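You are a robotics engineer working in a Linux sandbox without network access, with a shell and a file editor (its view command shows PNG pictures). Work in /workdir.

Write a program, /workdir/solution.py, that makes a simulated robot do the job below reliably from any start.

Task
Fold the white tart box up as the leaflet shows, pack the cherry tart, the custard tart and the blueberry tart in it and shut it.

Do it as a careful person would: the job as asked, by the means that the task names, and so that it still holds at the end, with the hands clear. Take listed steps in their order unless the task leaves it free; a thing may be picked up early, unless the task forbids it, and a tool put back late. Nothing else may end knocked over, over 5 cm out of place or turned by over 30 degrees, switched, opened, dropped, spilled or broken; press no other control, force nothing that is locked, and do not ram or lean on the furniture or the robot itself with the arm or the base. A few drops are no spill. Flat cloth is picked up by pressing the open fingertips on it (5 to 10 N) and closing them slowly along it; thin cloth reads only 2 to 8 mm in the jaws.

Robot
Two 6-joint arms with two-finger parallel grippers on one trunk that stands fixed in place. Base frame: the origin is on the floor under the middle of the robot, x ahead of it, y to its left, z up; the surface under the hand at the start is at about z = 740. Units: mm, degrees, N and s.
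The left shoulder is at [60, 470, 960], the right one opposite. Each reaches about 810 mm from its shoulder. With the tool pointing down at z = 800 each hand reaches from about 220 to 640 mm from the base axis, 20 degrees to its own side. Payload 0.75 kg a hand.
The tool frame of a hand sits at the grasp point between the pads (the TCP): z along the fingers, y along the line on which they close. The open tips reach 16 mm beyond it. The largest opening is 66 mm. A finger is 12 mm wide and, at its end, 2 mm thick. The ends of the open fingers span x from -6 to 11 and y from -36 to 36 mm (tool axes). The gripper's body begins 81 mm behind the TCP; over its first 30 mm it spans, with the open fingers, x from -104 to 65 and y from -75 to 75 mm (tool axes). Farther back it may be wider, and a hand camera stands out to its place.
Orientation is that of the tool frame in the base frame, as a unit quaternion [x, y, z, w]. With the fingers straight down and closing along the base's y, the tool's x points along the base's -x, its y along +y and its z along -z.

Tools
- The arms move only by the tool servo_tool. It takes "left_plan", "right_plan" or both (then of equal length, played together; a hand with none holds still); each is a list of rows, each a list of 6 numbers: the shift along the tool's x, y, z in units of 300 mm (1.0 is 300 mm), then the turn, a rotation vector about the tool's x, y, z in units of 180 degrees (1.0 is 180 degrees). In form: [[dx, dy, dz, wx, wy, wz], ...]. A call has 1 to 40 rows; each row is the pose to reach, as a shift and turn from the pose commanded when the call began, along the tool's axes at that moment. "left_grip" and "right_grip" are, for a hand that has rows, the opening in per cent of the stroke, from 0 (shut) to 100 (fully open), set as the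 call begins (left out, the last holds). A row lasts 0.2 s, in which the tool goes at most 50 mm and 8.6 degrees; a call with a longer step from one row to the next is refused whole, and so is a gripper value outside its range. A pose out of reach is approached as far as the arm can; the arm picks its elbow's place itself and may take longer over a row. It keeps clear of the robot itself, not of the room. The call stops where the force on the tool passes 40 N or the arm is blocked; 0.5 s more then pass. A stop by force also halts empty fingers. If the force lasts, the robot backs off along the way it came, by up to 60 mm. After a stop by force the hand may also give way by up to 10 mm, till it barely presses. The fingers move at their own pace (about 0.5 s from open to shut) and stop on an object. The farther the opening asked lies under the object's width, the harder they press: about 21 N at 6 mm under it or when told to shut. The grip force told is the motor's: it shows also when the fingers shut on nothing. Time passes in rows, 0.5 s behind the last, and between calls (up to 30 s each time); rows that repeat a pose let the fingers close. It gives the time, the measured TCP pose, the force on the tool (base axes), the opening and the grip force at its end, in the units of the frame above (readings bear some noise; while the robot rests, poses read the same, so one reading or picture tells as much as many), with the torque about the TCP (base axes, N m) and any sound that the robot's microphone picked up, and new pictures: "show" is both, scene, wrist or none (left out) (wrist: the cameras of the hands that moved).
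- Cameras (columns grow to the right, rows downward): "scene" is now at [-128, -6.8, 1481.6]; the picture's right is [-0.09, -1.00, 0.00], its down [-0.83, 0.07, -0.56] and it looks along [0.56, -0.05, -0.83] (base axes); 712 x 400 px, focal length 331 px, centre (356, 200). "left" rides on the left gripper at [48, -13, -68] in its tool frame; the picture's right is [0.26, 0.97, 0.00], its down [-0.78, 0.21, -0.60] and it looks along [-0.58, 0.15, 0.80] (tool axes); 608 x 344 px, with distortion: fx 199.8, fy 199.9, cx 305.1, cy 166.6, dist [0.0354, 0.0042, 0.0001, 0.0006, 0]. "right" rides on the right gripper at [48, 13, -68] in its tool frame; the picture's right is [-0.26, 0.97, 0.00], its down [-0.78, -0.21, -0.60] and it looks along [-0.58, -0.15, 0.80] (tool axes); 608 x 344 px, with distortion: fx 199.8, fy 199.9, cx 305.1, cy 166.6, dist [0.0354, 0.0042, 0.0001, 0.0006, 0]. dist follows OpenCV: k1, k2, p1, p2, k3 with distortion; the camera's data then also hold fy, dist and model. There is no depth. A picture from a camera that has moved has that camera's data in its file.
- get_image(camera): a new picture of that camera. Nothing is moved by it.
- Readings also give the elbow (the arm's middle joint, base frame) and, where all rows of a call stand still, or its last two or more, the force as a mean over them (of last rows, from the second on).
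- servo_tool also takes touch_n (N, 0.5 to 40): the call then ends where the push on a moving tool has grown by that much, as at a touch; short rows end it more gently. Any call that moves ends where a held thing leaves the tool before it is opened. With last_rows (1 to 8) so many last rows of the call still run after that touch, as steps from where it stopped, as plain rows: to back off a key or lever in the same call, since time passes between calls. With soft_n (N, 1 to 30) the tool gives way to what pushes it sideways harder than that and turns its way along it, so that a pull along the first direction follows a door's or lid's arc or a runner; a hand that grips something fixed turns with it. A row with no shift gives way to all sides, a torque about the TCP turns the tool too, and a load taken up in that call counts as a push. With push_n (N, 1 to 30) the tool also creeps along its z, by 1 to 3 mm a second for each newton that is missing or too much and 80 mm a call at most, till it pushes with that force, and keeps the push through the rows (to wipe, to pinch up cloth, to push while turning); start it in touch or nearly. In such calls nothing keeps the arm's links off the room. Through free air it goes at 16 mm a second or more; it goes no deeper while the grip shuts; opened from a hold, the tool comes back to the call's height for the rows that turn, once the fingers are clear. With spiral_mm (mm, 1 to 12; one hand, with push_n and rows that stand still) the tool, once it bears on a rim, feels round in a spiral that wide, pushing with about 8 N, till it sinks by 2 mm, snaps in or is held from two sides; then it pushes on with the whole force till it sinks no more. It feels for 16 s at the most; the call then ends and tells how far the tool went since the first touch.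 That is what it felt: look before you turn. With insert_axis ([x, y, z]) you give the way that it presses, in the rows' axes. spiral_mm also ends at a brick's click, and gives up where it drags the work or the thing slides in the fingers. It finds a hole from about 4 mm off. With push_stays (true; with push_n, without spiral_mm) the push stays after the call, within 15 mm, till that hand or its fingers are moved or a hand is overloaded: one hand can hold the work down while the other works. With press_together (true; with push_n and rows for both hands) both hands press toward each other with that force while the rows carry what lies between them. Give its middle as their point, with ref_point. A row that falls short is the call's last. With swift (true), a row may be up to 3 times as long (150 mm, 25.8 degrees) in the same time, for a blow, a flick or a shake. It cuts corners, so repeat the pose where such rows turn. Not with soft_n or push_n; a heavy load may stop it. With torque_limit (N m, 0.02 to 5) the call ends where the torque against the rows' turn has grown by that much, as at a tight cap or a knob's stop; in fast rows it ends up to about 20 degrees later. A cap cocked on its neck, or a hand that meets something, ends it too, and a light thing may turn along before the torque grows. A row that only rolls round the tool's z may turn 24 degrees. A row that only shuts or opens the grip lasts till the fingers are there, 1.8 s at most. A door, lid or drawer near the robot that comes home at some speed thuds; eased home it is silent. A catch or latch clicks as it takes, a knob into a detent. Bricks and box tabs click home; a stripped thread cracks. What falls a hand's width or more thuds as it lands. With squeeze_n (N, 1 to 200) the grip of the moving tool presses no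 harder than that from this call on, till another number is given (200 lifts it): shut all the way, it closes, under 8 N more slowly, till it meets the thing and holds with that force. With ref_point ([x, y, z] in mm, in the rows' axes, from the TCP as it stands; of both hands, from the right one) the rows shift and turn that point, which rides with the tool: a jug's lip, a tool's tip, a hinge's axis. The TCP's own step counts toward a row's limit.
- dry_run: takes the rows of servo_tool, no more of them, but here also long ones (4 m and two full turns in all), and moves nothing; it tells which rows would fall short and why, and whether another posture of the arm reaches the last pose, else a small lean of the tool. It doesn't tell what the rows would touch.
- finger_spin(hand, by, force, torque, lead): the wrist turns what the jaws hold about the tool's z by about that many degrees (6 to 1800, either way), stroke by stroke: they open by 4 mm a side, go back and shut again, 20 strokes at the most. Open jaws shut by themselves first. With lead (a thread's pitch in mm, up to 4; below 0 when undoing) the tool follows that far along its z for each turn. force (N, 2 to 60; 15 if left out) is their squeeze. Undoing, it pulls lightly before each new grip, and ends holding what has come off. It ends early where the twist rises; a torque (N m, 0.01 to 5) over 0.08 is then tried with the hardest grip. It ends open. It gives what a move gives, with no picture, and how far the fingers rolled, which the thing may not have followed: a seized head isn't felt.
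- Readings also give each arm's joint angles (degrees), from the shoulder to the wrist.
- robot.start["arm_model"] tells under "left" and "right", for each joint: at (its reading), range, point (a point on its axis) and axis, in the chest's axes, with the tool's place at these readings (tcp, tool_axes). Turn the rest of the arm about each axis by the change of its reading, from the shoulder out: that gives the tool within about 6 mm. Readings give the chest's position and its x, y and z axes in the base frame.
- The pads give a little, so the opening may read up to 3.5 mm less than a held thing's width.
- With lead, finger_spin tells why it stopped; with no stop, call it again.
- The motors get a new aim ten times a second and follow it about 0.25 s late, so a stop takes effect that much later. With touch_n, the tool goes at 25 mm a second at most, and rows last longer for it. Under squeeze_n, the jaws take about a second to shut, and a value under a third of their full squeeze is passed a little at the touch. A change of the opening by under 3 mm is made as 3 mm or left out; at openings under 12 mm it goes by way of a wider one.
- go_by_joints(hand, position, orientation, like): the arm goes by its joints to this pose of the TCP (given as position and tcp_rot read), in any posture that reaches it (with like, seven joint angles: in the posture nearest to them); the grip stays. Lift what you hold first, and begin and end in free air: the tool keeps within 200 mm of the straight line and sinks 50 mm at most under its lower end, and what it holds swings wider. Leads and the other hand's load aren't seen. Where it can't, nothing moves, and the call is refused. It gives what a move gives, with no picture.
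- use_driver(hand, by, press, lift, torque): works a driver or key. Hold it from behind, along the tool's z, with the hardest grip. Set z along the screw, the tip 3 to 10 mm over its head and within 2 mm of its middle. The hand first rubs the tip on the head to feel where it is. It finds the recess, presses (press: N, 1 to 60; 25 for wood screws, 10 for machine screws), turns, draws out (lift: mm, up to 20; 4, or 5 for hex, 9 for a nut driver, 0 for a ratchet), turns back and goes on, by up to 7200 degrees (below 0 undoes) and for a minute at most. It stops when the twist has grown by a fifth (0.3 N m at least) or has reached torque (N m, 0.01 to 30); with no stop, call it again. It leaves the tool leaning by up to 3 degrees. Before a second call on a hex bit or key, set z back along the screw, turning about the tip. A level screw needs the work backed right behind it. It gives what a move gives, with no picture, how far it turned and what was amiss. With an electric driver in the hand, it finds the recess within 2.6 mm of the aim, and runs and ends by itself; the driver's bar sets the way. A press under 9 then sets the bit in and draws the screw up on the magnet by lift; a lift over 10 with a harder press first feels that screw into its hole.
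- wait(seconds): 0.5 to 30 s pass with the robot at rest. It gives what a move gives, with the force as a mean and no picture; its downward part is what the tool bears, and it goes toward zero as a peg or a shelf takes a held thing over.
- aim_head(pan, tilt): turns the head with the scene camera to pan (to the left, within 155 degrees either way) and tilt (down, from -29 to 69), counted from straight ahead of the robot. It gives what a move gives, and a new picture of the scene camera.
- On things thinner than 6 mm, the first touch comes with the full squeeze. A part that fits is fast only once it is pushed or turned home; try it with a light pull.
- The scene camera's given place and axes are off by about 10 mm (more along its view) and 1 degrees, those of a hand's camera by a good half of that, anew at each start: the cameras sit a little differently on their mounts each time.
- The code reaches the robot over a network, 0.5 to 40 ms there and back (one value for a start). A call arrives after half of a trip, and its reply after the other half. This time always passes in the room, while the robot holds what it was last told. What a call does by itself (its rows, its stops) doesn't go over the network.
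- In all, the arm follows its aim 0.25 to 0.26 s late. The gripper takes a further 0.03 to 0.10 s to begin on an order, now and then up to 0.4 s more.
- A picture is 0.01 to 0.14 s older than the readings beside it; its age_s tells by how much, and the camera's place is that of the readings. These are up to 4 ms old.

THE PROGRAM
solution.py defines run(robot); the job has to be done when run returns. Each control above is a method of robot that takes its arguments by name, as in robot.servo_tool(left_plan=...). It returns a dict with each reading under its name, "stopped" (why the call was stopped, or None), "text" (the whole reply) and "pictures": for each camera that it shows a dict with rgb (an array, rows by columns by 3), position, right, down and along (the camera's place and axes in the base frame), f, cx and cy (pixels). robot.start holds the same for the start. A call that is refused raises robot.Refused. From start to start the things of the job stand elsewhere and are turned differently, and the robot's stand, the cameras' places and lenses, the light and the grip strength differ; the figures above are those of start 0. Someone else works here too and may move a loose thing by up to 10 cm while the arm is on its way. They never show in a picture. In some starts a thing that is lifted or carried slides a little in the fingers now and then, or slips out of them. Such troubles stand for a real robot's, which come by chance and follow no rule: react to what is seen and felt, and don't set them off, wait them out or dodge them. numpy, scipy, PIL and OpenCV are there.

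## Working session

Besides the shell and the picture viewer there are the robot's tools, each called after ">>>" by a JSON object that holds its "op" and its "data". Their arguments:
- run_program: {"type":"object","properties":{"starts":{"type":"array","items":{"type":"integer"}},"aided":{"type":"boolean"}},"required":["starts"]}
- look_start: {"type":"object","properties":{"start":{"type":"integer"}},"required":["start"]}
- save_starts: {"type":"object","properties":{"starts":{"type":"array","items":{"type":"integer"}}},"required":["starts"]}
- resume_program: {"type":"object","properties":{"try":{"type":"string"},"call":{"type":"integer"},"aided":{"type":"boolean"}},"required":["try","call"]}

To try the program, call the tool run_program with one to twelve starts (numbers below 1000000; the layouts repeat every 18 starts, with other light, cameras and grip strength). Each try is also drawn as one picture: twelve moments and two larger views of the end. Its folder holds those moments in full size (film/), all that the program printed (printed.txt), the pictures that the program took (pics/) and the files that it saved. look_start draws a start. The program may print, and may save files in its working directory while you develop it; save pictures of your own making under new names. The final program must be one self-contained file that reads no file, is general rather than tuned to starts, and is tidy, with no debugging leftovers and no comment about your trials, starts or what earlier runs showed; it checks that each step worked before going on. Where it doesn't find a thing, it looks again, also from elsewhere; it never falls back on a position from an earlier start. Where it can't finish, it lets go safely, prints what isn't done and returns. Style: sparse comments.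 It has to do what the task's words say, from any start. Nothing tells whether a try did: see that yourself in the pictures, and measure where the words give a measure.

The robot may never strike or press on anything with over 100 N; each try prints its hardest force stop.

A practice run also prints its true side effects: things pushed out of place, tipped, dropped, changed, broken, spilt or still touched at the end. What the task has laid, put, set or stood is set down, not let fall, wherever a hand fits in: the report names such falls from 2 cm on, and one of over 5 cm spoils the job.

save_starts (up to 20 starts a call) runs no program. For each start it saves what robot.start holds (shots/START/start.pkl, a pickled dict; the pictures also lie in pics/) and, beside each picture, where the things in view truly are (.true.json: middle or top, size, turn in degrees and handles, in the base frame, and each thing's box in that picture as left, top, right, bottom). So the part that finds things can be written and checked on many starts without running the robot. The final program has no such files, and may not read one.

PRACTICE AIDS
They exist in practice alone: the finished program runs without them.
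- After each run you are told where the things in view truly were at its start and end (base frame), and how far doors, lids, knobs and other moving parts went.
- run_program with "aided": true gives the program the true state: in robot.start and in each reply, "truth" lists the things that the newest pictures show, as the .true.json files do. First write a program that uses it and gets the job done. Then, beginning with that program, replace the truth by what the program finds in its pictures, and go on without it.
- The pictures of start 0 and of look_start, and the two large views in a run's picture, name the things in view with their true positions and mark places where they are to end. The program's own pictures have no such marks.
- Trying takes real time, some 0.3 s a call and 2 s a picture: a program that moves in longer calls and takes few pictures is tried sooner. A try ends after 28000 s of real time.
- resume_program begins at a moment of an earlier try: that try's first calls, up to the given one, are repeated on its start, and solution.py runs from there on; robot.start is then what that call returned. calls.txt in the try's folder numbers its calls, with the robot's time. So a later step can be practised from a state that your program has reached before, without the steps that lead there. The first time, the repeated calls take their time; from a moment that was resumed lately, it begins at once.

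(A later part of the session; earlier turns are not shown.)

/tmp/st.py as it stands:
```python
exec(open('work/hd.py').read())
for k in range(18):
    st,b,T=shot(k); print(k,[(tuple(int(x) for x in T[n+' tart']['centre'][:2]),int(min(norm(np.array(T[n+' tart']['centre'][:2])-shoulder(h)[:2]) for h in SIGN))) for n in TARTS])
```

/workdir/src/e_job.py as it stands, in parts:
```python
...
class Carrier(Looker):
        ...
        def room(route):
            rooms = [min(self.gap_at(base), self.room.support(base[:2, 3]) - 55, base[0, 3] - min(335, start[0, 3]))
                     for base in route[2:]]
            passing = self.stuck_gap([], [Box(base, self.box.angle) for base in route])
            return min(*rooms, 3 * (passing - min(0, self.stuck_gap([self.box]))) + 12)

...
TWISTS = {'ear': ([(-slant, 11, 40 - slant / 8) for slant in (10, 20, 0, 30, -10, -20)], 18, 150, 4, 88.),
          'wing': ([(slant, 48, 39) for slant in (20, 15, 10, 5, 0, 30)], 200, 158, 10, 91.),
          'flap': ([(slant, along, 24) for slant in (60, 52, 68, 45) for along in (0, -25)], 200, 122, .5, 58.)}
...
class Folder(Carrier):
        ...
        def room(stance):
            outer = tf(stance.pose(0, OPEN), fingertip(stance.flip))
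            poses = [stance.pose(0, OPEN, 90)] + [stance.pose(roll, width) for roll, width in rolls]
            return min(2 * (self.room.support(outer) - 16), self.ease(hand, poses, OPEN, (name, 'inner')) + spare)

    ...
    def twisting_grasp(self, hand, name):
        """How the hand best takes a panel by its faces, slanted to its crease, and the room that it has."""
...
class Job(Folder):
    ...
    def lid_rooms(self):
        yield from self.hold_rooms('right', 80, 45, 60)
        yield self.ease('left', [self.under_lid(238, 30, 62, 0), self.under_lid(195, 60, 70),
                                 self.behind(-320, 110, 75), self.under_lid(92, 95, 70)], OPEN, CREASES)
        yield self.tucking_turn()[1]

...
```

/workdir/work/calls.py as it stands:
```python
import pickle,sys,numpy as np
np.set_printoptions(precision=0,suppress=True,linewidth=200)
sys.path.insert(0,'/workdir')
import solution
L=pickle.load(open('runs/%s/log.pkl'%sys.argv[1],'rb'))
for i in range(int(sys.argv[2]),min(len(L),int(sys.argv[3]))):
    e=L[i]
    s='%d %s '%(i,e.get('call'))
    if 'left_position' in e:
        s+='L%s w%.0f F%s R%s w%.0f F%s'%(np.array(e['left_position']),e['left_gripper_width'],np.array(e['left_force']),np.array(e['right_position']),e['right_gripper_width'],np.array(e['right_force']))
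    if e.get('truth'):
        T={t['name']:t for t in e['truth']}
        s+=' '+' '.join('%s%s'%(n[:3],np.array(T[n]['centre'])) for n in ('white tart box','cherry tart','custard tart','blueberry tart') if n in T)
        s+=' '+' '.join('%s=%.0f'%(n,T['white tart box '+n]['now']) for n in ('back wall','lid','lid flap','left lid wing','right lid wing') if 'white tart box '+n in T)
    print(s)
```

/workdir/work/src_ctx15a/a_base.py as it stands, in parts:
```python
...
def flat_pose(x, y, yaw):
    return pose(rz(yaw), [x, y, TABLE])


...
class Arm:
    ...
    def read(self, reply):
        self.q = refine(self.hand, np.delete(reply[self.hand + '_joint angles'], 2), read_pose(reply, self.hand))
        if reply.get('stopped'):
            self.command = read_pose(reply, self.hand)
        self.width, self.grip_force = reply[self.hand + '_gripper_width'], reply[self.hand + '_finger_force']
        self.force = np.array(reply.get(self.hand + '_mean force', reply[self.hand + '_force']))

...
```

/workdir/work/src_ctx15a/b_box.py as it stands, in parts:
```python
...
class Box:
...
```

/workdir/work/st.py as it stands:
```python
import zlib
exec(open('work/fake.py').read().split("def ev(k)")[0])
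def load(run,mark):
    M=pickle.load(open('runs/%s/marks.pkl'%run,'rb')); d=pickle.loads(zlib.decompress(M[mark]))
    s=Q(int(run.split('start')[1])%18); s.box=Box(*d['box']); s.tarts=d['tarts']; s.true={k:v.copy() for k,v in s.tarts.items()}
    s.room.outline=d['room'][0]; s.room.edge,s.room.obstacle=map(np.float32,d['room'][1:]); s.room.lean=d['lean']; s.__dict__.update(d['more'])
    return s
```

>>> {"op": "run_program", "data": {"starts": [1,2,8,136], "aided": true}}

```text
start 1: the program ran to its end; ended at 459 s after 223 calls; force stops 0; side effects: tart box is still touched; picture: runs/095_start1/film.png
truly, at the start (base frame, mm): white tart box middle [388.0, 39.0, 741.0], turned -6.0 degrees; cherry tart middle [397.0, -339.0, 751.0], turned 87.0 degrees; white tart box inside top [388.0, 41.0, 743.0], turned -6.0 degrees; custard tart middle [274.0, -266.0, 751.0], turned -176.0 degrees; blueberry tart middle [498.0, -368.0, 751.0], turned -64.0 degrees; white tart box left side middle [278.0, 51.0, 741.0], turned to -0.0 degrees (shut 90.0, open 0.0); white tart box left front ear middle [265.0, -63.0, 741.0], turned to -0.0 degrees (shut 90.0, open 0.0); white tart box left back ear middle [290.0, 166.0, 741.0], turned to 0.0 degrees (shut 90.0, open 0.0); white tart box front wall middle [375.0, -76.0, 741.0], turned to -0.0 degrees (shut 90.0, open 0.0); white tart box wall top middle [372.0, -105.0, 741.0], turned to -0.0 degrees (shut 90.0, open 0.0); white tart box back wall middle [400.0, 154.0, 741.0], turned to -0.0 degrees (shut 90.0, open 0.0); white tart box inner wall middle [369.0, -135.0, 741.0], turned to -0.0 degrees (shut 90.0, open 0.0); white tart box right side middle [498.0, 28.0, 741.0], turned to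 -0.0 degrees (shut 90.0, open 0.0); white tart box right front ear middle [485.0, -87.0, 741.0], turned to -0.0 degrees (shut 90.0, open 0.0); white tart box right back ear middle [510.0, 142.0, 741.0], turned to 0.0 degrees (shut 90.0, open 0.0); white tart box left lid wing middle [312.0, 278.0, 741.0], turned to 0.0 degrees (shut 90.0, open 0.0)
truly, at the end (base frame, mm): white tart box middle [395.0, -17.0, 741.0], turned -3.0 degrees; cherry tart middle [397.0, -339.0, 751.0], turned 87.0 degrees; white tart box inside top [395.0, -15.0, 743.0], turned -3.0 degrees; custard tart middle [274.0, -266.0, 751.0], turned -176.0 degrees; blueberry tart middle [498.0, -368.0, 751.0], turned -64.0 degrees; white tart box front wall middle [390.0, -132.0, 742.0], turned to 0.1 degrees (shut 90.0, open 0.0); white tart box wall top middle [389.0, -162.0, 742.0], turned to -0.0 degrees (shut 90.0, open 0.0); white tart box left side middle [285.0, -12.0, 742.0], turned to 0.0 degrees (shut 90.0, open 0.0); white tart box right side middle [506.0, -22.0, 742.0], turned to 0.0 degrees (shut 90.0, open 0.0); white tart box lid flap middle [411.0, 313.0, 764.0], turned to 11.3 degrees (shut 90.0, open 0.0); white tart box left front ear middle [280.0, -127.0, 742.0], turned to 0.1 degrees (shut 90.0, open 0.0); white tart box right front ear middle [500.0, -137.0, 742.0], turned to 0.1 degrees (shut 90.0, open 0.0); white tart box inner wall middle [387.0, -192.0, 742.0], turned to -0.0 degrees (shut 90.0, open 0.0); white tart box right lid wing middle [492.0, 207.0, 772.0], turned to 72.2 degrees (shut 90.0, open 0.0); white tart box back wall middle [401.0, 99.0, 743.0], turned to 3.6 degrees (shut 90.0, open 0.0); white tart box lid middle [406.0, 209.0, 752.0], turned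 to 1.1 degrees (shut 90.0, open 0.0)
truly, parts that move: white tart box left side turns from 90 (shut) to 0 (open) degrees: -0 at the start, -0 to -0 on the way, 0 at the end; white tart box left front ear turns from 90 (shut) to 0 (open) degrees: -0 at the start, -0 to 0.1 on the way, 0.1 at the end; white tart box left back ear turns from 90 (shut) to 0 (open) degrees: 0 at the start, 0 to 0 on the way, 0 at the end; white tart box front wall turns from 90 (shut) to 0 (open) degrees: -0 at the start, -0 to 0.1 on the way, 0.1 at the end; white tart box wall top turns from 90 (shut) to 0 (open) degrees: -0 at the start, -0 to -0 on the way, -0 at the end; white tart box back wall turns from 90 (shut) to 0 (open) degrees: -0 at the start, -0 to 88.9 on the way, 3.6 at the end; white tart box inner wall turns from 90 (shut) to 0 (open) degrees: -0 at the start, -0 to -0 on the way, -0 at the end; white tart box right side turns from 90 (shut) to 0 (open) degrees: -0 at the start, -0 to -0 on the way, 0 at the end
FAILED could not fold the far wing calls 223 real 676

start 2: the program ran to its end; ended at 484 s after 242 calls; force stops 1, the hardest at 40 N; side effects: tart box is still touched; picture: runs/095_start2/film.png
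truly, at the start (base frame, mm): white tart box middle [395.0, 27.0, 741.0], turned 18.0 degrees; cherry tart middle [568.0, -279.0, 751.0], turned 30.0 degrees; white tart box inside top [394.0, 29.0, 743.0], turned 18.0 degrees; custard tart middle [444.0, -247.0, 751.0], turned 32.0 degrees; blueberry tart middle [316.0, -269.0, 751.0], turned 1.0 degrees; white tart box back wall middle [358.0, 137.0, 741.0], turned to -0.0 degrees (shut 90.0, open 0.0); white tart box left back ear middle [254.0, 101.0, 741.0], turned to 0.0 degrees (shut 90.0, open 0.0); white tart box left side middle [290.0, -8.0, 741.0], turned to -0.0 degrees (shut 90.0, open 0.0); white tart box inner wall middle [450.0, -139.0, 741.0], turned to -0.0 degrees (shut 90.0, open 0.0); white tart box right back ear middle [463.0, 171.0, 741.0], turned to 0.0 degrees (shut 90.0, open 0.0); white tart box right side middle [500.0, 62.0, 741.0], turned to -0.0 degrees (shut 90.0, open 0.0); white tart box lid middle [323.0, 242.0, 741.0], turned to 0.0 degrees (shut 90.0, open 0.0); white tart box left front ear middle [326.0, -117.0, 741.0], turned to -0.0 degrees (shut 90.0, open 0.0); white tart box wall top middle [441.0, -111.0, 741.0], turned to -0.0 degrees (shut 90.0, open 0.0); white tart box left lid wing middle [227.0, 213.0, 741.0], turned to 0.0 degrees (shut 90.0, open 0.0); white tart box front wall middle [431.0, -83.0, 741.0], turned to -0.0 degrees (shut 90.0, open 0.0)
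truly, at the end (base frame, mm): white tart box middle [408.0, -24.0, 741.0], turned 17.0 degrees; cherry tart middle [568.0, -279.0, 751.0], turned 30.0 degrees; white tart box inside top [408.0, -23.0, 743.0], turned 17.0 degrees; custard tart middle [369.0, -319.0, 751.0], turned 15.0 degrees; blueberry tart middle [316.0, -269.0, 751.0], turned 1.0 degrees; white tart box front wall middle [442.0, -135.0, 742.0], turned to 0.0 degrees (shut 90.0, open 0.0); white tart box wall top middle [451.0, -164.0, 742.0], turned to -0.0 degrees (shut 90.0, open 0.0); white tart box left side middle [302.0, -56.0, 742.0], turned to 0.0 degrees (shut 90.0, open 0.0); white tart box right side middle [514.0, 8.0, 742.0], turned to 0.0 degrees (shut 90.0, open 0.0); white tart box lid flap middle [313.0, 289.0, 766.0], turned to 33.2 degrees (shut 90.0, open 0.0); white tart box left front ear middle [336.0, -166.0, 742.0], turned to 0.0 degrees (shut 90.0, open 0.0); white tart box right front ear middle [547.0, -102.0, 742.0], turned to 0.0 degrees (shut 90.0, open 0.0); white tart box inner wall middle [459.0, -192.0, 742.0], turned to -0.0 degrees (shut 90.0, open 0.0); white tart box back wall middle [375.0, 86.0, 742.0], turned to 1.8 degrees (shut 90.0, open 0.0); white tart box right lid wing middle [437.0, 225.0, 748.0], turned to 0.1 degrees (shut 90.0, open 0.0); white tart box lid middle [342.0, 192.0, 748.0], turned to 1.6 degrees (shut 90.0, open 0.0)
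truly, parts that move: white tart box back wall turns from 90 (shut) to 0 (open) degrees: -0 at the start, -0 to 89.5 on the way, 1.8 at the end; white tart box left back ear turns from 90 (shut) to 0 (open) degrees: 0 at the start, 0 to 0.1 on the way, 0.1 at the end; white tart box left side turns from 90 (shut) to 0 (open) degrees: -0 at the start, -0 to -0 on the way, 0 at the end; white tart box inner wall turns from 90 (shut) to 0 (open) degrees: -0 at the start, -0 to -0 on the way, -0 at the end; white tart box right back ear turns from 90 (shut) to 0 (open) degrees: 0 at the start, 0 to 0 on the way, 0 at the end; white tart box right side turns from 90 (shut) to 0 (open) degrees: -0 at the start, -0 to -0 on the way, 0 at the end; white tart box lid turns from 90 (shut) to 0 (open) degrees: 0 at the start, -0.2 to 17.5 on the way, 1.6 at the end; white tart box left front ear turns from 90 (shut) to 0 (open) degrees: -0 at the start, -0 to -0 on the way, 0 at the end
FAILED could not fold the far wing calls 242 real 688

start 8: the program ran to its end; ended at 565 s after 291 calls; force stops 0; side effects: none; picture: runs/095_start8/film.png
truly, at the start (base frame, mm): white tart box middle [397.0, 5.0, 741.0], turned -4.0 degrees; cherry tart middle [278.0, -252.0, 751.0], turned 103.0 degrees; white tart box inside top [397.0, 6.0, 743.0], turned -4.0 degrees; custard tart middle [487.0, -296.0, 751.0], turned 114.0 degrees; blueberry tart middle [589.0, -265.0, 751.0], turned 117.0 degrees; white tart box left side middle [286.0, 12.0, 741.0], turned to -0.0 degrees (shut 90.0, open 0.0); white tart box left back ear middle [294.0, 127.0, 741.0], turned to 0.0 degrees (shut 90.0, open 0.0); white tart box left front ear middle [279.0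, -103.0, 741.0], turned to -0.0 degrees (shut 90.0, open 0.0); white tart box back wall middle [404.0, 120.0, 741.0], turned to -0.0 degrees (shut 90.0, open 0.0); white tart box inner wall middle [385.0, -170.0, 741.0], turned to -0.0 degrees (shut 90.0, open 0.0); white tart box front wall middle [389.0, -111.0, 741.0], turned to -0.0 degrees (shut 90.0, open 0.0); white tart box wall top middle [387.0, -141.0, 741.0], turned to -0.0 degrees (shut 90.0, open 0.0); white tart box left lid wing middle [312.0, 240.0, 741.0], turned to 0.0 degrees (shut 90.0, open 0.0); white tart box right side middle [507.0, -3.0, 741.0], turned to -0.0 degrees (shut 90.0, open 0.0); white tart box lid middle [411.0, 230.0, 741.0], turned to 0.0 degrees (shut 90.0, open 0.0); white tart box right back ear middle [514.0, 112.0, 741.0], turned to 0.0 degrees (shut 90.0, open 0.0)
truly, at the end (base frame, mm): white tart box middle [255.0, -34.0, 741.0], turned -1.0 degrees; cherry tart middle [294.0, -285.0, 751.0], turned 83.0 degrees; white tart box inside top [255.0, -33.0, 743.0], turned -1.0 degrees; custard tart middle [487.0, -296.0, 751.0], turned 114.0 degrees; blueberry tart middle [589.0, -265.0, 751.0], turned 117.0 degrees; white tart box lid flap middle [261.0, 291.0, 778.0], turned to 33.9 degrees (shut 90.0, open 0.0); white tart box right lid wing middle [360.0, 193.0, 754.0], turned to 0.2 degrees (shut 90.0, open 0.0); white tart box lid middle [259.0, 191.0, 754.0], turned to 3.4 degrees (shut 90.0, open 0.0); white tart box inner wall middle [252.0, -209.0, 742.0], turned to -0.0 degrees (shut 90.0, open 0.0); white tart box wall top middle [253.0, -180.0, 742.0], turned to 0.0 degrees (shut 90.0, open 0.0); white tart box left lid wing middle [159.0, 196.0, 754.0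], turned to 0.1 degrees (shut 90.0, open 0.0); white tart box right front ear middle [364.0, -151.0, 742.0], turned to 0.0 degrees (shut 90.0, open 0.0); white tart box front wall middle [253.0, -150.0, 742.0], turned to 0.0 degrees (shut 90.0, open 0.0); white tart box left front ear middle [143.0, -147.0, 742.0], turned to 0.0 degrees (shut 90.0, open 0.0); white tart box back wall middle [257.0, 81.0, 743.0], turned to 3.1 degrees (shut 90.0, open 0.0); white tart box right back ear middle [368.0, 79.0, 742.0], turned to 0.0 degrees (shut 90.0, open 0.0)
truly, parts that move: white tart box left side turns from 90 (shut) to 0 (open) degrees: -0 at the start, -0 to -0 on the way, 0 at the end; white tart box left back ear turns from 90 (shut) to 0 (open) degrees: 0 at the start, 0 to 0.1 on the way, 0.1 at the end; white tart box left front ear turns from 90 (shut) to 0 (open) degrees: -0 at the start, -0 to -0 on the way, 0 at the end; white tart box back wall turns from 90 (shut) to 0 (open) degrees: -0 at the start, -0 to 89.6 on the way, 3.1 at the end; white tart box inner wall turns from 90 (shut) to 0 (open) degrees: -0 at the start, -0 to -0 on the way, -0 at the end; white tart box front wall turns from 90 (shut) to 0 (open) degrees: -0 at the start, -0 to -0 on the way, 0 at the end; white tart box wall top turns from 90 (shut) to 0 (open) degrees: -0 at the start, -0 to -0 on the way, 0 at the end; white tart box left lid wing turns from 90 (shut) to 0 (open) degrees: 0 at the start, 0 to 0.1 on the way, 0.1 at the end
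FAILED could not fold the far wing calls 290 real 804

start 136: the program ran to its end; ended at 482 s after 227 calls; force stops 0; side effects: none; picture: runs/095_start136/film.png
truly, at the start (base frame, mm): white tart box middle [427.0, 34.0, 741.0], turned 1.0 degrees; cherry tart middle [333.0, -248.0, 751.0], turned -47.0 degrees; white tart box inside top [427.0, 36.0, 743.0], turned 1.0 degrees; custard tart middle [454.0, -297.0, 751.0], turned -66.0 degrees; blueberry tart middle [640.0, -253.0, 751.0], turned 46.0 degrees; white tart box left side middle [316.0, 32.0, 741.0], turned to -0.0 degrees (shut 90.0, open 0.0); white tart box left back ear middle [315.0, 148.0, 741.0], turned to 0.0 degrees (shut 90.0, open 0.0); white tart box back wall middle [426.0, 150.0, 741.0], turned to -0.0 degrees (shut 90.0, open 0.0); white tart box left front ear middle [318.0, -83.0, 741.0], turned to -0.0 degrees (shut 90.0, open 0.0); white tart box front wall middle [429.0, -82.0, 741.0], turned to -0.0 degrees (shut 90.0, open 0.0); white tart box right side middle [538.0, 36.0, 741.0], turned to -0.0 degrees (shut 90.0, open 0.0); white tart box wall top middle [429.0, -112.0, 741.0], turned to -0.0 degrees (shut 90.0, open 0.0); white tart box left lid wing middle [324.0, 262.0, 741.0], turned to 0.0 degrees (shut 90.0, open 0.0); white tart box inner wall middle [430.0, -141.0, 741.0], turned to -0.0 degrees (shut 90.0, open 0.0); white tart box right back ear middle [536.0, 151.0, 741.0], turned to 0.0 degrees (shut 90.0, open 0.0); white tart box lid middle [424.0, 260.0, 741.0], turned to 0.0 degrees (shut 90.0, open 0.0)
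truly, at the end (base frame, mm): white tart box middle [405.0, -27.0, 741.0], turned 4.0 degrees; cherry tart middle [298.0, -263.0, 751.0], turned -42.0 degrees; white tart box inside top [405.0, -25.0, 743.0], turned 4.0 degrees; custard tart middle [454.0, -297.0, 751.0], turned -66.0 degrees; blueberry tart middle [640.0, -253.0, 751.0], turned 46.0 degrees; white tart box lid flap middle [384.0, 299.0, 773.0], turned to 32.3 degrees (shut 90.0, open 0.0); white tart box left lid wing middle [290.0, 196.0, 752.0], turned to 0.1 degrees (shut 90.0, open 0.0); white tart box lid middle [391.0, 199.0, 752.0], turned to 2.3 degrees (shut 90.0, open 0.0); white tart box inner wall middle [416.0, -202.0, 742.0], turned to -0.0 degrees (shut 90.0, open 0.0); white tart box wall top middle [414.0, -172.0, 742.0], turned to -0.0 degrees (shut 90.0, open 0.0); white tart box right lid wing middle [490.0, 208.0, 753.0], turned to 0.9 degrees (shut 90.0, open 0.0); white tart box left front ear middle [302.0, -149.0, 742.0], turned to 0.1 degrees (shut 90.0, open 0.0); white tart box front wall middle [412.0, -142.0, 742.0], turned to 0.1 degrees (shut 90.0, open 0.0); white tart box left back ear middle [287.0, 81.0, 742.0], turned to 0.0 degrees (shut 90.0, open 0.0); white tart box back wall middle [397.0, 89.0, 743.0], turned to 3.0 degrees (shut 90.0, open 0.0); white tart box right front ear middle [522.0, -135.0, 742.0], turned to 0.1 degrees (shut 90.0, open 0.0)
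truly, parts that move: white tart box left side turns from 90 (shut) to 0 (open) degrees: -0 at the start, -0 to -0 on the way, 0 at the end; white tart box left back ear turns from 90 (shut) to 0 (open) degrees: 0 at the start, 0 to 0 on the way, 0 at the end; white tart box back wall turns from 90 (shut) to 0 (open) degrees: -0 at the start, -0 to 89.1 on the way, 3 at the end; white tart box left front ear turns from 90 (shut) to 0 (open) degrees: -0 at the start, -0 to 0.1 on the way, 0.1 at the end; white tart box front wall turns from 90 (shut) to 0 (open) degrees: -0 at the start, -0 to 0.1 on the way, 0.1 at the end; white tart box right side turns from 90 (shut) to 0 (open) degrees: -0 at the start, -0 to -0 on the way, 0 at the end; white tart box wall top turns from 90 (shut) to 0 (open) degrees: -0 at the start, -0 to -0 on the way, -0 at the end; white tart box left lid wing turns from 90 (shut) to 0 (open) degrees: 0 at the start, 0 to 0.1 on the way, 0.1 at the end
FAILED could not fold the far wing calls 227 real 697
```

```bash
cd /workdir; for k in 1 2 8 136; do echo "-- $k"; sed -n '/raise the back/,$p' runs/095_start$k/dev.txt | cut -c1-190 | head -32; done
```

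```text
-- 1
== 68 raise the back wall t135
# 94 (396 -19 -94) fla=32 err [-3.9  1.   0.2] sh0.90
    117 up d(0 4 -0.1) bac=89 lid=11 fla=32 l F[-1.  0. -0.] m[-1.  3.  1.] w66/0 r F[ 4. -2. 24.] m[-1.  0.  2.] w0/22
# 120 (397 -18 -94) bac=40 lid=5 fla=34 err [-3.8  0.9 -0.1] sh0.79
== 121 fold the far wing t271
  twist 121 far wing slant -0 room 8
  NOTE 130 stopped in row 20 (left hand): the held thing left the tool
  anchor 130
    136 waited d(-1 4 0.7) bac=32 lid=3 fla=29 fw=28 l F[ 0.  1. -0.] m[-0.  0.  0.] w0/26 r F[-2.  1. 24.] m[-3.  0.  2.] w0/23
# 140 (396 -17 -93) bac=32 lid=3 fla=29 fw=28 err [-4.5  0.6  0.2] sh0.83
  twist 141 far wing slant 20 room 63
    152 waited d(0 4 0.1) bac=25 fla=29 l F[-0.  0. -0.] m[ 0. -0. -1.] w0/26 r F[-1.  0. 23.] m[-2.  0.  2.] w0/23
# 156 (396 -17 -93) bac=25 lid=2 fla=29 fw=28 err [-4.7  0.8  0. ] sh0.84
  twist 157 far wing slant 20 room 51
  NOTE 165 stopped in row 29 (left hand): the held thing left the tool
  anchor 165
    171 waited d(1 5 0.0) bac=19 fla=26 fw=55 l F[ 0.  1. -0.] m[0. 1. 0.] w0/26 r F[ 0. -0. 21.] m[-3. -0.  2.] w0/23
# 175 (396 -17 -93) bac=18 lid=2 fla=26 fw=55 err [-4.7  0.7  0.3] sh0.86
  twist 176 far wing slant 20 room 49
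    185 waited d(1 5 -0.3) bac=12 fla=26 l F[ 0. -0. -0.] m[ 0.  0. -0.] w0/26 r F[-0.  0. 23.] m[-3. -0.  2.] w0/22
# 189 (396 -17 -93) bac=12 lid=2 fla=26 fw=55 err [-4.4  0.7  0.3] sh0.89
  twist 190 far wing slant 20 room 12
    200 waited d(0 5 -0.2) bac=5 fla=26 l F[-0. -0. -1.] m[0. 1. 0.] w0/26 r F[-0.  0. 23.] m[-3. -0.  2.] w0/23
# 204 (396 -17 -93) bac=5 lid=2 fla=26 fw=55 err [-4.1  0.6  0.3] sh0.90
  twist 205 far wing slant 30 room -19
  NOTE 212 stopped in row 21 (left hand): the held thing left the tool
  anchor 212
    218 waited d(0 4 0.1) fla=11 fw=72 l F[ -6. -12.  25.] m[-3.  3. 11.] w0/25 r F[-3.  2. 21.] m[-3.  0.  2.] w0/22
# 222 (395 -17 -93) bac=4 lid=1 fla=11 fw=72 err [-3.2  0.6  0.4] sh0.92
FAILED could not fold the far wing
calls 223 real 676
-- 2
== 92 raise the back wall t162
  NOTE 111 stopped in row 2 (left hand): the held thing left the tool
  anchor 111
# 121 (409 -23 -72) fla=32 err [-0.4 -0.2 -0.2] sh0.94
    145 up d(0 2 0.1) bac=90 lid=11 l F[-1.  0. -0.] m[0. 1. 1.] w66/0 r F[ 1. -2. 19.] m[-0.  1. -2.] w0/20
# 148 (410 -23 -72) bac=40 lid=4 fla=35 err [-1.2 -0.8 -0.4] sh0.78
== 149 fold the far wing t312
  twist 149 far wing slant 10 room 2
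    159 waited d(1 1 0.2) bac=32 lid=3 l F[-0. -0. -0.] m[ 0. -0.  0.] w0/21 r F[ 1. -2. 19.] m[-0.  1. -2.] w0/20
# 163 (410 -23 -73) bac=32 lid=3 fla=34 fw=0 err [-0.7  0.3 -0.3] sh0.90
  twist 164 far wing slant 20 room 6
    174 waited d(1 1 0.1) bac=25 fla=34 l F[ 0.  0. -1.] m[ 1. -0. -1.] w0/20 r F[ 1. -1. 19.] m[-0.  1. -2.] w0/21
# 178 (410 -23 -73) bac=24 lid=2 fla=34 fw=0 err [-0.5  0.3 -0.3] sh0.91
  twist 179 far wing slant 20 room 52
    188 waited d(1 1 0.0) bac=17 l F[ 0.  0. -1.] m[ 0. -1. -1.] w0/20 r F[ 1. -1. 19.] m[-1.  1. -2.] w0/20
# 192 (410 -23 -73) bac=17 lid=2 fla=33 fw=0 err [-0.6  0.8 -0.3] sh0.90
  twist 193 far wing slant 20 room 14
    203 waited d(1 1 0.1) bac=10 l F[0. 0. 0.] m[ 1. -0.  0.] w0/21 r F[ 0. -1. 19.] m[-1.  2. -2.] w0/20
# 207 (410 -23 -73) bac=9 lid=2 fla=33 fw=0 err [-1.1  0.8 -0.2] sh0.90
  twist 208 far wing slant 10 room -24
  NOTE 213 stopped in row 6 (left hand): the force on the tool passed its limit at 40 N 
  anchor 213
fold the far wing: the left hand was stopped (stopped in row 6 (left hand): the force on the tool passed its limit at 40 N (the readings are from after the stop); the commanded pose is now t
# 222 (408 -25 -73) bac=10 lid=2 fla=33 fw=0 err [-0.9  0.2  0.1] sh0.92 SAW fw=79/0
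  twist 228 far wing slant 15 room -3
# 231 (408 -25 -73) err [-1.1  0.9 -0.1] sh0.74 SAW fw=78/0
    237 waited d(1 1 0.0) bac=2 fw=0 l F[ 0. -1.  0.] m[ 0. -1.  0.] w0/21 r F[ 3. -4. 23.] m[ 1. -0. -2.] w0/19
# 241 (408 -24 -73) bac=2 lid=2 fla=33 fw=0 err [-1.   0.4 -0.2] sh0.87
FAILED could not fold the far wing
calls 242 real 688
-- 8
== 66 raise the back wall t122
  NOTE 82 stopped in row 2 (left hand): the held thing left the tool
  anchor 82
# 92 (393 -32 -91) fla=37 err [-2.4  1.5  0.1] sh0.93
    114 up d(2 3 0.0) bac=90 lid=12 l F[-1.  0. -0.] m[0. 0. 1.] w66/0 r F[ 4. -3. 21.] m[ 0. -0. -1.] w0/25
# 117 (394 -32 -91) bac=40 lid=6 fla=37 err [-2.   1.6  0. ] sh0.72
== 118 fold the far wing t262
  twist 118 far wing slant -0 room 5
  NOTE 126 stopped in row 9 (left hand): the held thing left the tool
  anchor 126
    132 waited d(0 1 1.7) bac=32 fla=34 l F[ 0.  0. -0.] m[ 0.  0. -0.] w0/25 r F[-2.  1. 20.] m[-1. -1. -1.] w0/25
# 136 (392 -30 -90) bac=32 lid=4 fla=34 fw=-0 err [-3.1  1.8 -0.1] sh0.84
  twist 137 far wing slant 20 room 14
    148 waited d(2 4 0.1) bac=25 l F[-0.  0. -0.] m[0. 0. 1.] w0/25 r F[-1.  1. 20.] m[-1. -1. -1.] w0/25
# 152 (392 -31 -90) bac=25 lid=3 fla=34 fw=-0 err [-3.1  2.1 -0.1] sh0.90
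  twist 153 far wing slant 20 room 34
  NOTE 161 stopped in row 5 (left hand): the held thing left the tool
  anchor 161
    167 waited d(2 3 0.1) bac=17 l F[-0. -0. -0.] m[ 0. -2. -2.] w0/25 r F[-1.  1. 18.] m[-1. -1. -1.] w0/25
# 171 (392 -31 -90) bac=17 lid=2 fla=34 fw=0 err [-3.2  2.   0. ] sh0.89
  twist 172 far wing slant 20 room 16
    182 waited d(2 3 0.0) bac=9 l F[ 0. -1. -0.] m[-0. -1. -0.] w0/25 r F[-1.  1. 19.] m[-1. -1. -1.] w0/25
# 186 (392 -31 -90) bac=9 lid=2 fla=34 fw=0 err [-3.1  1.9  0. ] sh0.92
  twist 187 far wing slant 10 room -19
  anchor 192
  anchor 197
  anchor 202
  anchor 207
    215 waited d(2 3 0.0) bac=0 l F[ 0.  0. -1.] m[-1. -1. -0.] w0/25 r F[-2.  1. 18.] m[-0. -1. -2.] w0/25
# 219 (391 -31 -90) bac=0 lid=2 fla=34 fw=0 err [-2.4  1.8  0.1] sh0.91
  carry 234 cherry right [ 274. -252.] -> [ 290. -285.] slants [8, 8]
  drag 248 to (269 -29 -90)
-- 136
== 85 raise the back wall t170
  NOTE 103 stopped in row 2 (left hand): the held thing left the tool
  anchor 103
# 113 (406 -24 -86) fla=30 err [-1.3  1.3 -0.4] sh0.85
# 125 (406 -24 -86) err [-2.4  2.2 -0.4] sh0.80
    135 up d(2 3 0.2) bac=89 lid=12 l F[-1.  0. -0.] m[-1.  2.  1.] w66/0 r F[ 2. -2. 20.] m[-1.  1. -1.] w0/26
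# 138 (407 -24 -86) bac=40 lid=5 fla=34 err [-0.8  1.  -0.7] sh0.71 SAW bac=34/40 SAW lid=13/5
== 139 fold the far wing t316
  twist 139 far wing slant 20 room 3
# 142 (407 -24 -86) err [-1.8  3.1 -0.4] sh0.82 SAW bac=35/40
    150 waited d(3 2 0.6) bac=33 lid=4 l F[ 0.  0. -0.] m[-0. -0. -1.] w0/26 r F[ 1. -1. 20.] m[-1.  1. -1.] w0/26
# 154 (407 -24 -86) bac=33 lid=4 fla=34 fw=0 err [-2.4  1.8 -0.5] sh0.73
  twist 155 far wing slant 20 room 10
    165 waited d(1 3 0.4) bac=26 lid=3 l F[-0. -1. -1.] m[-1. -1. -2.] w0/25 r F[ 1. -1. 20.] m[-1.  1. -1.] w0/26
# 169 (407 -24 -86) bac=26 lid=3 fla=33 fw=0 err [-2.1  2.3 -0.4] sh0.74
  twist 170 far wing slant 20 room 51
    180 waited d(2 3 0.3) bac=19 fla=32 l F[ 0.  0. -1.] m[ 0. -0. -1.] w0/26 r F[ 1. -1. 19.] m[-1.  1. -1.] w0/26
# 184 (407 -24 -86) bac=19 lid=2 fla=32 fw=0 err [-2.   2.5 -0.4] sh0.79
  twist 185 far wing slant 20 room 27
  NOTE 193 stopped in row 3 (left hand): the held thing left the tool
  anchor 193
    199 waited d(1 2 0.5) bac=12 l F[ 0. -0. -1.] m[ 1. -0. -1.] w0/26 r F[-4.  4. 17.] m[-1.  1. -1.] w0/26
# 203 (407 -24 -86) bac=12 lid=2 fla=32 fw=1 err [-1.9  2.3 -0.5] sh0.78
  twist 204 far wing slant 10 room -8
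    216 waited d(2 1 0.4) bac=3 lid=2 l F[ 0.  0. -1.] m[ 1.  0. -1.] w0/26 r F[-3.  2. 18.] m[-1.  1. -1.] w0/26
# 220 (406 -25 -86) bac=3 lid=2 fla=32 fw=1 err [-1.8  2.3 -0.4] sh0.72
  twist 221 far wing slant 5 room -56
fold the far wing: a hand finds no room for its work
# 227 (405 -27 -86) bac=3 lid=2 fla=32 fw=1 err [-2.1  1.3 -0.4] sh0.87 SAW lid=7/2 SAW fw=6/1
FAILED could not fold the far wing
calls 227 real 697
```

View /workdir/runs/095_start136/film.png

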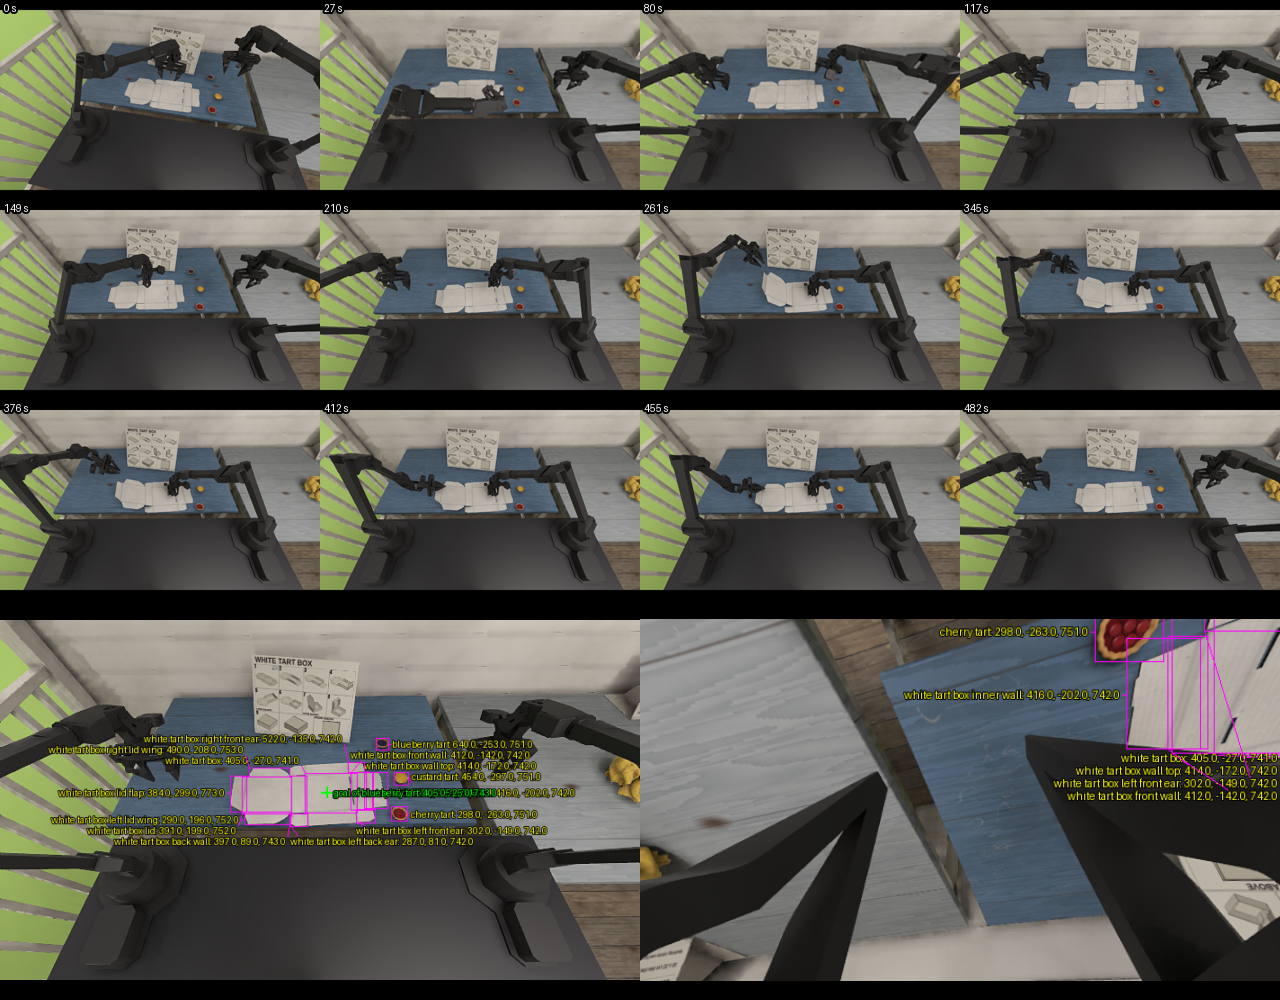

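```bash
cd /workdir; python work/calls.py 095_start136 140 152 | sed 's/R\[.*blu\[[^]]*\]//' | cut -c1-200; python work/calls.py 095_start1 122 137 | sed 's/R\[.*blu\[[^]]*\]//' | cut -c1-200;  python work/calls.py 094_start136 645 675 | sed 's/R\[.*blu\[[^]]*\]//' | cut -c1-200; cat work/k4.py
```

```text
140 servo_tool L[406.4 333.2 942. ] w66 F[ 0.7  0.1 -0.5]  back wall=40 lid=5 lid flap=34
141 servo_tool L[544.8 273.6 953.5] w36 F[-2.   0.4 -0.2]  back wall=40 lid flap=34 right lid wing=0
142 get_image  whi[407. -24. 741.] che[ 298. -263.  751.] cus[ 454. -297.  751.] blu[ 640. -253.  751.] back wall=40 lid flap=34 right lid wing=0
143 get_image  whi[407. -24. 741.] che[ 298. -263.  751.] cus[ 454. -297.  751.] blu[ 640. -253.  751.] back wall=40 lid flap=34 right lid wing=0
144 servo_tool L[526.4 231.6 905.6] w36 F[ 1.  -0.6 -0.3]  back wall=40 lid=5 lid flap=34 right lid wing=0
145 servo_tool L[527.  234.1 903.9] w36 F[-0.8  0.2 -0.3]  back wall=40 lid=5 lid flap=34 right lid wing=0
146 servo_tool L[528.8 233.6 907.3] w36 F[ 2.5 -0.3  0.1]  back wall=40 lid=5 lid flap=34 right lid wing=0
147 servo_tool L[528.7 233.6 907.3] w0 F[ 2.9 -0.7 -0.2]  back wall=40 lid=5 lid flap=34 right lid wing=0
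148 servo_tool L[438.7 220.3 907.2] w0 F[ 0.  -1.1 -0.3]  back wall=33 lid=4 lid flap=34 right lid wing=0
149 wait L[438.5 220.3 907.2] w0 F[ 0.8  0.9 -0.2]  back wall=33 lid=4 lid flap=34 right lid wing=0
150 get_image  whi[407. -24. 741.] che[ 298. -263.  751.] cus[ 454. -297.  751.] blu[ 640. -253.  751.] back wall=33 lid=4 lid flap=34 right lid wing=0
151 servo_tool L[478.1 194.  931.2] w0 F[ 1.7 -0.4 -0.4]  back wall=33 lid=4 lid flap=34 right lid wing=0
122 servo_tool L[414.9 319.6 921. ] w66 F[-0.3 -0.3 -0.2]  back wall=40 lid=5 lid flap=34
123 servo_tool L[529.  261.7 926.7] w36 F[ 0.9 -0.2  0.1]  back wall=40 lid=5 lid flap=34 right lid wing=0
124 get_image  whi[397. -18. 741.] che[ 397. -339.  751.] cus[ 274. -266.  751.] blu[ 498. -368.  751.] back wall=40 lid=5 lid flap=34 right lid wing=0
125 get_image  whi[397. -18. 741.] che[ 397. -339.  751.] cus[ 274. -266.  751.] blu[ 498. -368.  751.] back wall=40 lid=5 lid flap=34 right lid wing=0
126 servo_tool L[523.8 212.7 881.9] w36 F[0.3 0.3 0.4]  back wall=40 lid=5 lid flap=34 right lid wing=0
127 servo_tool L[523.9 214.6 881.3] w36 F[ 3.3 -0.2 -0.3]  back wall=40 lid=5 lid flap=34 right lid wing=0
128 servo_tool L[523.9 215.4 881.7] w36 F[-0.6 -0.8 -0.6]  back wall=40 lid=5 lid flap=34 right lid wing=0
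129 servo_tool L[524.  215.4 881.8] w2 F[ 0.9 -1.2  0.1]  back wall=40 lid=5 lid flap=34 right lid wing=-0
130 servo_tool L[491.7 192.1 908.4] w0 F[ 0.  -0.4  0.4]  back wall=35 lid=4 lid flap=29 right lid wing=28
131 go_by_joints L[491.8 192.7 905.3] w0 F[-0.1  0.5  1.3]  back wall=35 lid=4 lid flap=29 right lid wing=28
132 go_by_joints L[491.7 192.8 905.1] w0 F[-0.7 -0.3  0. ]  back wall=35 lid=4 lid flap=29 right lid wing=28
133 servo_tool L[491.6 192.8 904.9] w0 F[-0.6 -0.3  0.8]  back wall=35 lid=4 lid flap=29 right lid wing=28
134 servo_tool L[454.4 212.3 893.1] w0 F[ 1.7 -0.6 -0.3]  back wall=32 lid=3 lid flap=29 right lid wing=28
135 wait L[454.1 212.5 893.4] w0 F[ 0.2  0.1 -0.7]  back wall=32 lid=3 lid flap=29 right lid wing=28
136 get_image  whi[396. -17. 741.] che[ 397. -339.  751.] cus[ 274. -266.  751.] blu[ 498. -368.  751.] back wall=32 lid=3 lid flap=29 right lid wing=28
645 servo_tool L[369.2 328.2 940.7] w66 F[ 0.8  0.7 -0.6]  back wall=40 lid=9 lid flap=43 left lid wing=0 right lid wing=0
646 servo_tool L[509.7 268.4 955.4] w36 F[ 1.3  0.6 -1.4]  back wall=40 lid=9 lid flap=43 left lid wing=0 right lid wing=0
647 get_image  whi[395. -25. 741.] che[ 310. -272.  751.] cus[ 515. -280.  751.] blu[ 640. -253.  751.] back wall=40 lid=9 lid flap=43 left lid wing=0 right lid wing=0
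648 get_image  whi[395. -25. 741.] che[ 310. -272.  751.] cus[ 515. -280.  751.] blu[ 640. -253.  751.] back wall=40 lid=9 lid flap=43 left lid wing=0 right lid wing=0
649 servo_tool L[494.6 225.3 904.4] w36 F[ 1.2 -1.1 -0.8]  back wall=40 lid=9 lid flap=43 left lid wing=0 right lid wing=0
650 servo_tool L[497.1 225.9 906.9] w36 F[ 2.6 -0.6 -1.6]  back wall=40 lid=9 lid flap=43 left lid wing=0 right lid wing=0
651 servo_tool L[497.1 226.  906.7] w2 F[2.  0.2 0. ]  back wall=40 lid=9 lid flap=43 left lid wing=0 right lid wing=0
652 servo_tool L[412.2 205.9 907.3] w2 F[-1.1  1.   1.9]  back wall=40 lid=7 lid flap=-8 left lid wing=0 right lid wing=148
653 wait L[412.  206.  907.2] w2 F[ 0.5  0.  -1.2]  back wall=40 lid=7 lid flap=-8 left lid wing=0 right lid wing=149
654 get_image  whi[395. -25. 741.] che[ 310. -272.  751.] cus[ 515. -280.  751.] blu[ 640. -253.  751.] back wall=40 lid=7 lid flap=-8 left lid wing=0 right lid wing=149
655 servo_tool L[450.4 187.9 926.9] w2 F[ 0.9  0.4 -2.1]  back wall=40 lid=8 lid flap=4 left lid wing=0 right lid wing=88
656 servo_tool L[450.4 187.7 927.3] w24 F[-0.3  0.7 -1.6]  back wall=40 lid=8 lid flap=4 left lid wing=0 right lid wing=88
657 servo_tool L[446.5 208.1 990.1] w24 F[ 1.8 -0.7  0. ]  back wall=40 lid=8 lid flap=4 left lid wing=0 right lid wing=88
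658 get_image  whi[395. -25. 741.] che[ 310. -272.  751.] cus[ 515. -280.  751.] blu[ 640. -253.  751.] back wall=40 lid=8 lid flap=4 left lid wing=0 right lid wing=88
659 get_image  whi[395. -25. 741.] che[ 310. -272.  751.] cus[ 515. -280.  751.] blu[ 640. -253.  751.] back wall=40 lid flap=4 right lid wing=88
660 servo_tool L[445.  209.9 987.7] w24 F[ 0.6 -1.1 -0.2]  back wall=40 lid flap=4 right lid wing=88
661 servo_tool L[245.9 237.4 946.3] w36 F[ 0.9  0.  -0.4]  back wall=40 lid flap=4 left lid wing=0
662 get_image  whi[395. -25. 741.] che[ 310. -272.  751.] cus[ 515. -280.  751.] blu[ 640. -253.  751.] back wall=40 lid flap=4 left lid wing=0
663 get_image  whi[395. -25. 741.] che[ 310. -272.  751.] cus[ 515. -280.  751.] blu[ 640. -253.  751.] back wall=40 lid=8 lid flap=4 left lid wing=0
664 servo_tool L[261.4 198.1 893. ] w36 F[ 0.6  0.5 -1.4]  back wall=40 lid=8 lid flap=4 left lid wing=0
665 servo_tool L[262.6 197.4 895.7] w36 F[ 0.9 -0.1  0.7]  back wall=40 lid=8 lid flap=4 left lid wing=0
666 servo_tool L[262.5 196.9 896. ] w36 F[-0.1  0.8  0.6]  back wall=40 lid=8 lid flap=4 left lid wing=0
667 servo_tool L[262.1 197.2 895.5] w36 F[1.5 0.  0.2]  back wall=40 lid=8 lid flap=4 left lid wing=0
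668 servo_tool L[262.1 197.3 895.4] w2 F[0.4 1.2 0.4]  back wall=40 lid=7 lid flap=4 left lid wing=1
669 servo_tool L[326.1 191.2 911.2] w2 F[-0.1  2.7  1.9]  back wall=39 lid=7 lid flap=-27 left lid wing=145
670 wait L[326.  191.5 911.1] w2 F[-1.2  1.7  0.4]  back wall=40 lid=6 lid flap=-27 left lid wing=146
671 get_image  whi[395. -24. 741.] che[ 310. -272.  751.] cus[ 515. -280.  751.] blu[ 640. -253.  751.] back wall=40 lid=6 lid flap=-27 left lid wing=146
672 servo_tool L[294.4 174.5 920.7] w2 F[-0.3  1.1  0.4]  back wall=40 lid=7 lid flap=-5 left lid wing=88
673 servo_tool L[294.4 174.9 920.3] w24 F[0.1 0.6 0. ]  back wall=40 lid=7 lid flap=-5 left lid wing=87
674 servo_tool L[284.8 211.  974.2] w24 F[ 1.1 -1.4 -0.8]  back wall=40 lid=7 lid flap=-5 left lid wing=87
exec(open('work/k1.py').read().split("for P in")[0])
import traceback
for P in [(435,-15,-82),(395,-30,-82),(435,60,-76)]:
    s.box=Box(flat_pose(*P),{**ANG,'flap':28,'back':42,'lid':0,'far wing':88})
    for h,a in s.arm.items(): a.goal=PARK[h]; a.press=0
    print(P,list(s.hold_rooms('right',30,15)),s.twisting_grasp('left','near wing')[1])
    s.hold('right',30,15)
    try: s.twist('left','near wing'); print('ok')
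    except Failed: print(traceback.format_exc()[-700:])
```

```bash
cd /workdir; cat > work/k7.py <<'E'
exec(open('work/st.py').read())
s=load('094_start136',644); s.tarts={}; s.room.obstacle=s.room.obstacle*0+500; s.room.edge=s.room.edge*0+500
A=dict(s.box.angle); s.alone=True
for P in [(395,-30,-82),(415,-30,-82),(415,-15,-82),(435,-15,-88),(435,-15,-82),(435,-15,-76),(435,20,-82),(435,20,-70),(435,60,-76),(455,-15,-82),(455,20,-76)]:
    out=[]
    for n in ('far wing','near wing'):
        s.box=Box(flat_pose(*P),{**A,'back':40,'lid':7,'flap':35 if n[0]=='f' else 0,'far wing':90*(n[0]=='n')})
        for sl in (10,15,20,25,30):
            TWISTS['wing']=([(sl,38,36)],200,156,12,90.)
            out.append('%4d'%s.twisting_grasp('left',n)[1])
        out.append('|')
    s.box.angle.update({'flap':-4,'near wing':90,'back':38}); out.append('%4d'%s.twisting_grasp('left','flap')[1])
    s.box.angle.update({'flap':58,'back':35}); out.append('lid %4d'%min(s.lid_rooms()))
    print('%18s'%str(P),*out)
E
OMP_NUM_THREADS=1 python work/k7.py 2>&1 | tail -11
```

```text
   (395, -30, -82)   21   30    5  -15  -22 |   -9 -999 -100    6   12 |  -12 lid   18
   (415, -30, -82)   24   37   12   -9  -20 |    0  -22 -999   -9   12 |  -10 lid   18
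   (415, -15, -82)   14   33   15   -7  -23 |    5  -18 -999  -17   12 |   -3 lid   18
   (435, -15, -88)    7   17   33 -999 -999 |   51   23   -3  -99 -999 |   14 lid   18
   (435, -15, -82)   18   36   23   -1  -18 |   14  -11 -999 -102    8 |   -3 lid   18
   (435, -15, -76)   36   20   -2  -18  -16 |  -22 -999  -10   17   12 |  -17 lid   18
    (435, 20, -82)   -2    9   28    5  -18 |   31    2  -21 -999  -14 |   14 lid   18
    (435, 20, -70)   29    2  -19  -99   -9 | -999  -14   14   17   12 |  -17 lid    9
    (435, 60, -76)    0   -1   19   -8 -100 |   -9  -24 -999  -30  -30 |   14 lid   18
   (455, -15, -82)   24   40   30    6 -101 |   22   -3  -22 -106   -8 |   -4 lid   18
    (455, 20, -76)   15   35   11  -11  -99 |    0  -23 -102   -5   12 |   -5 lid   18
```

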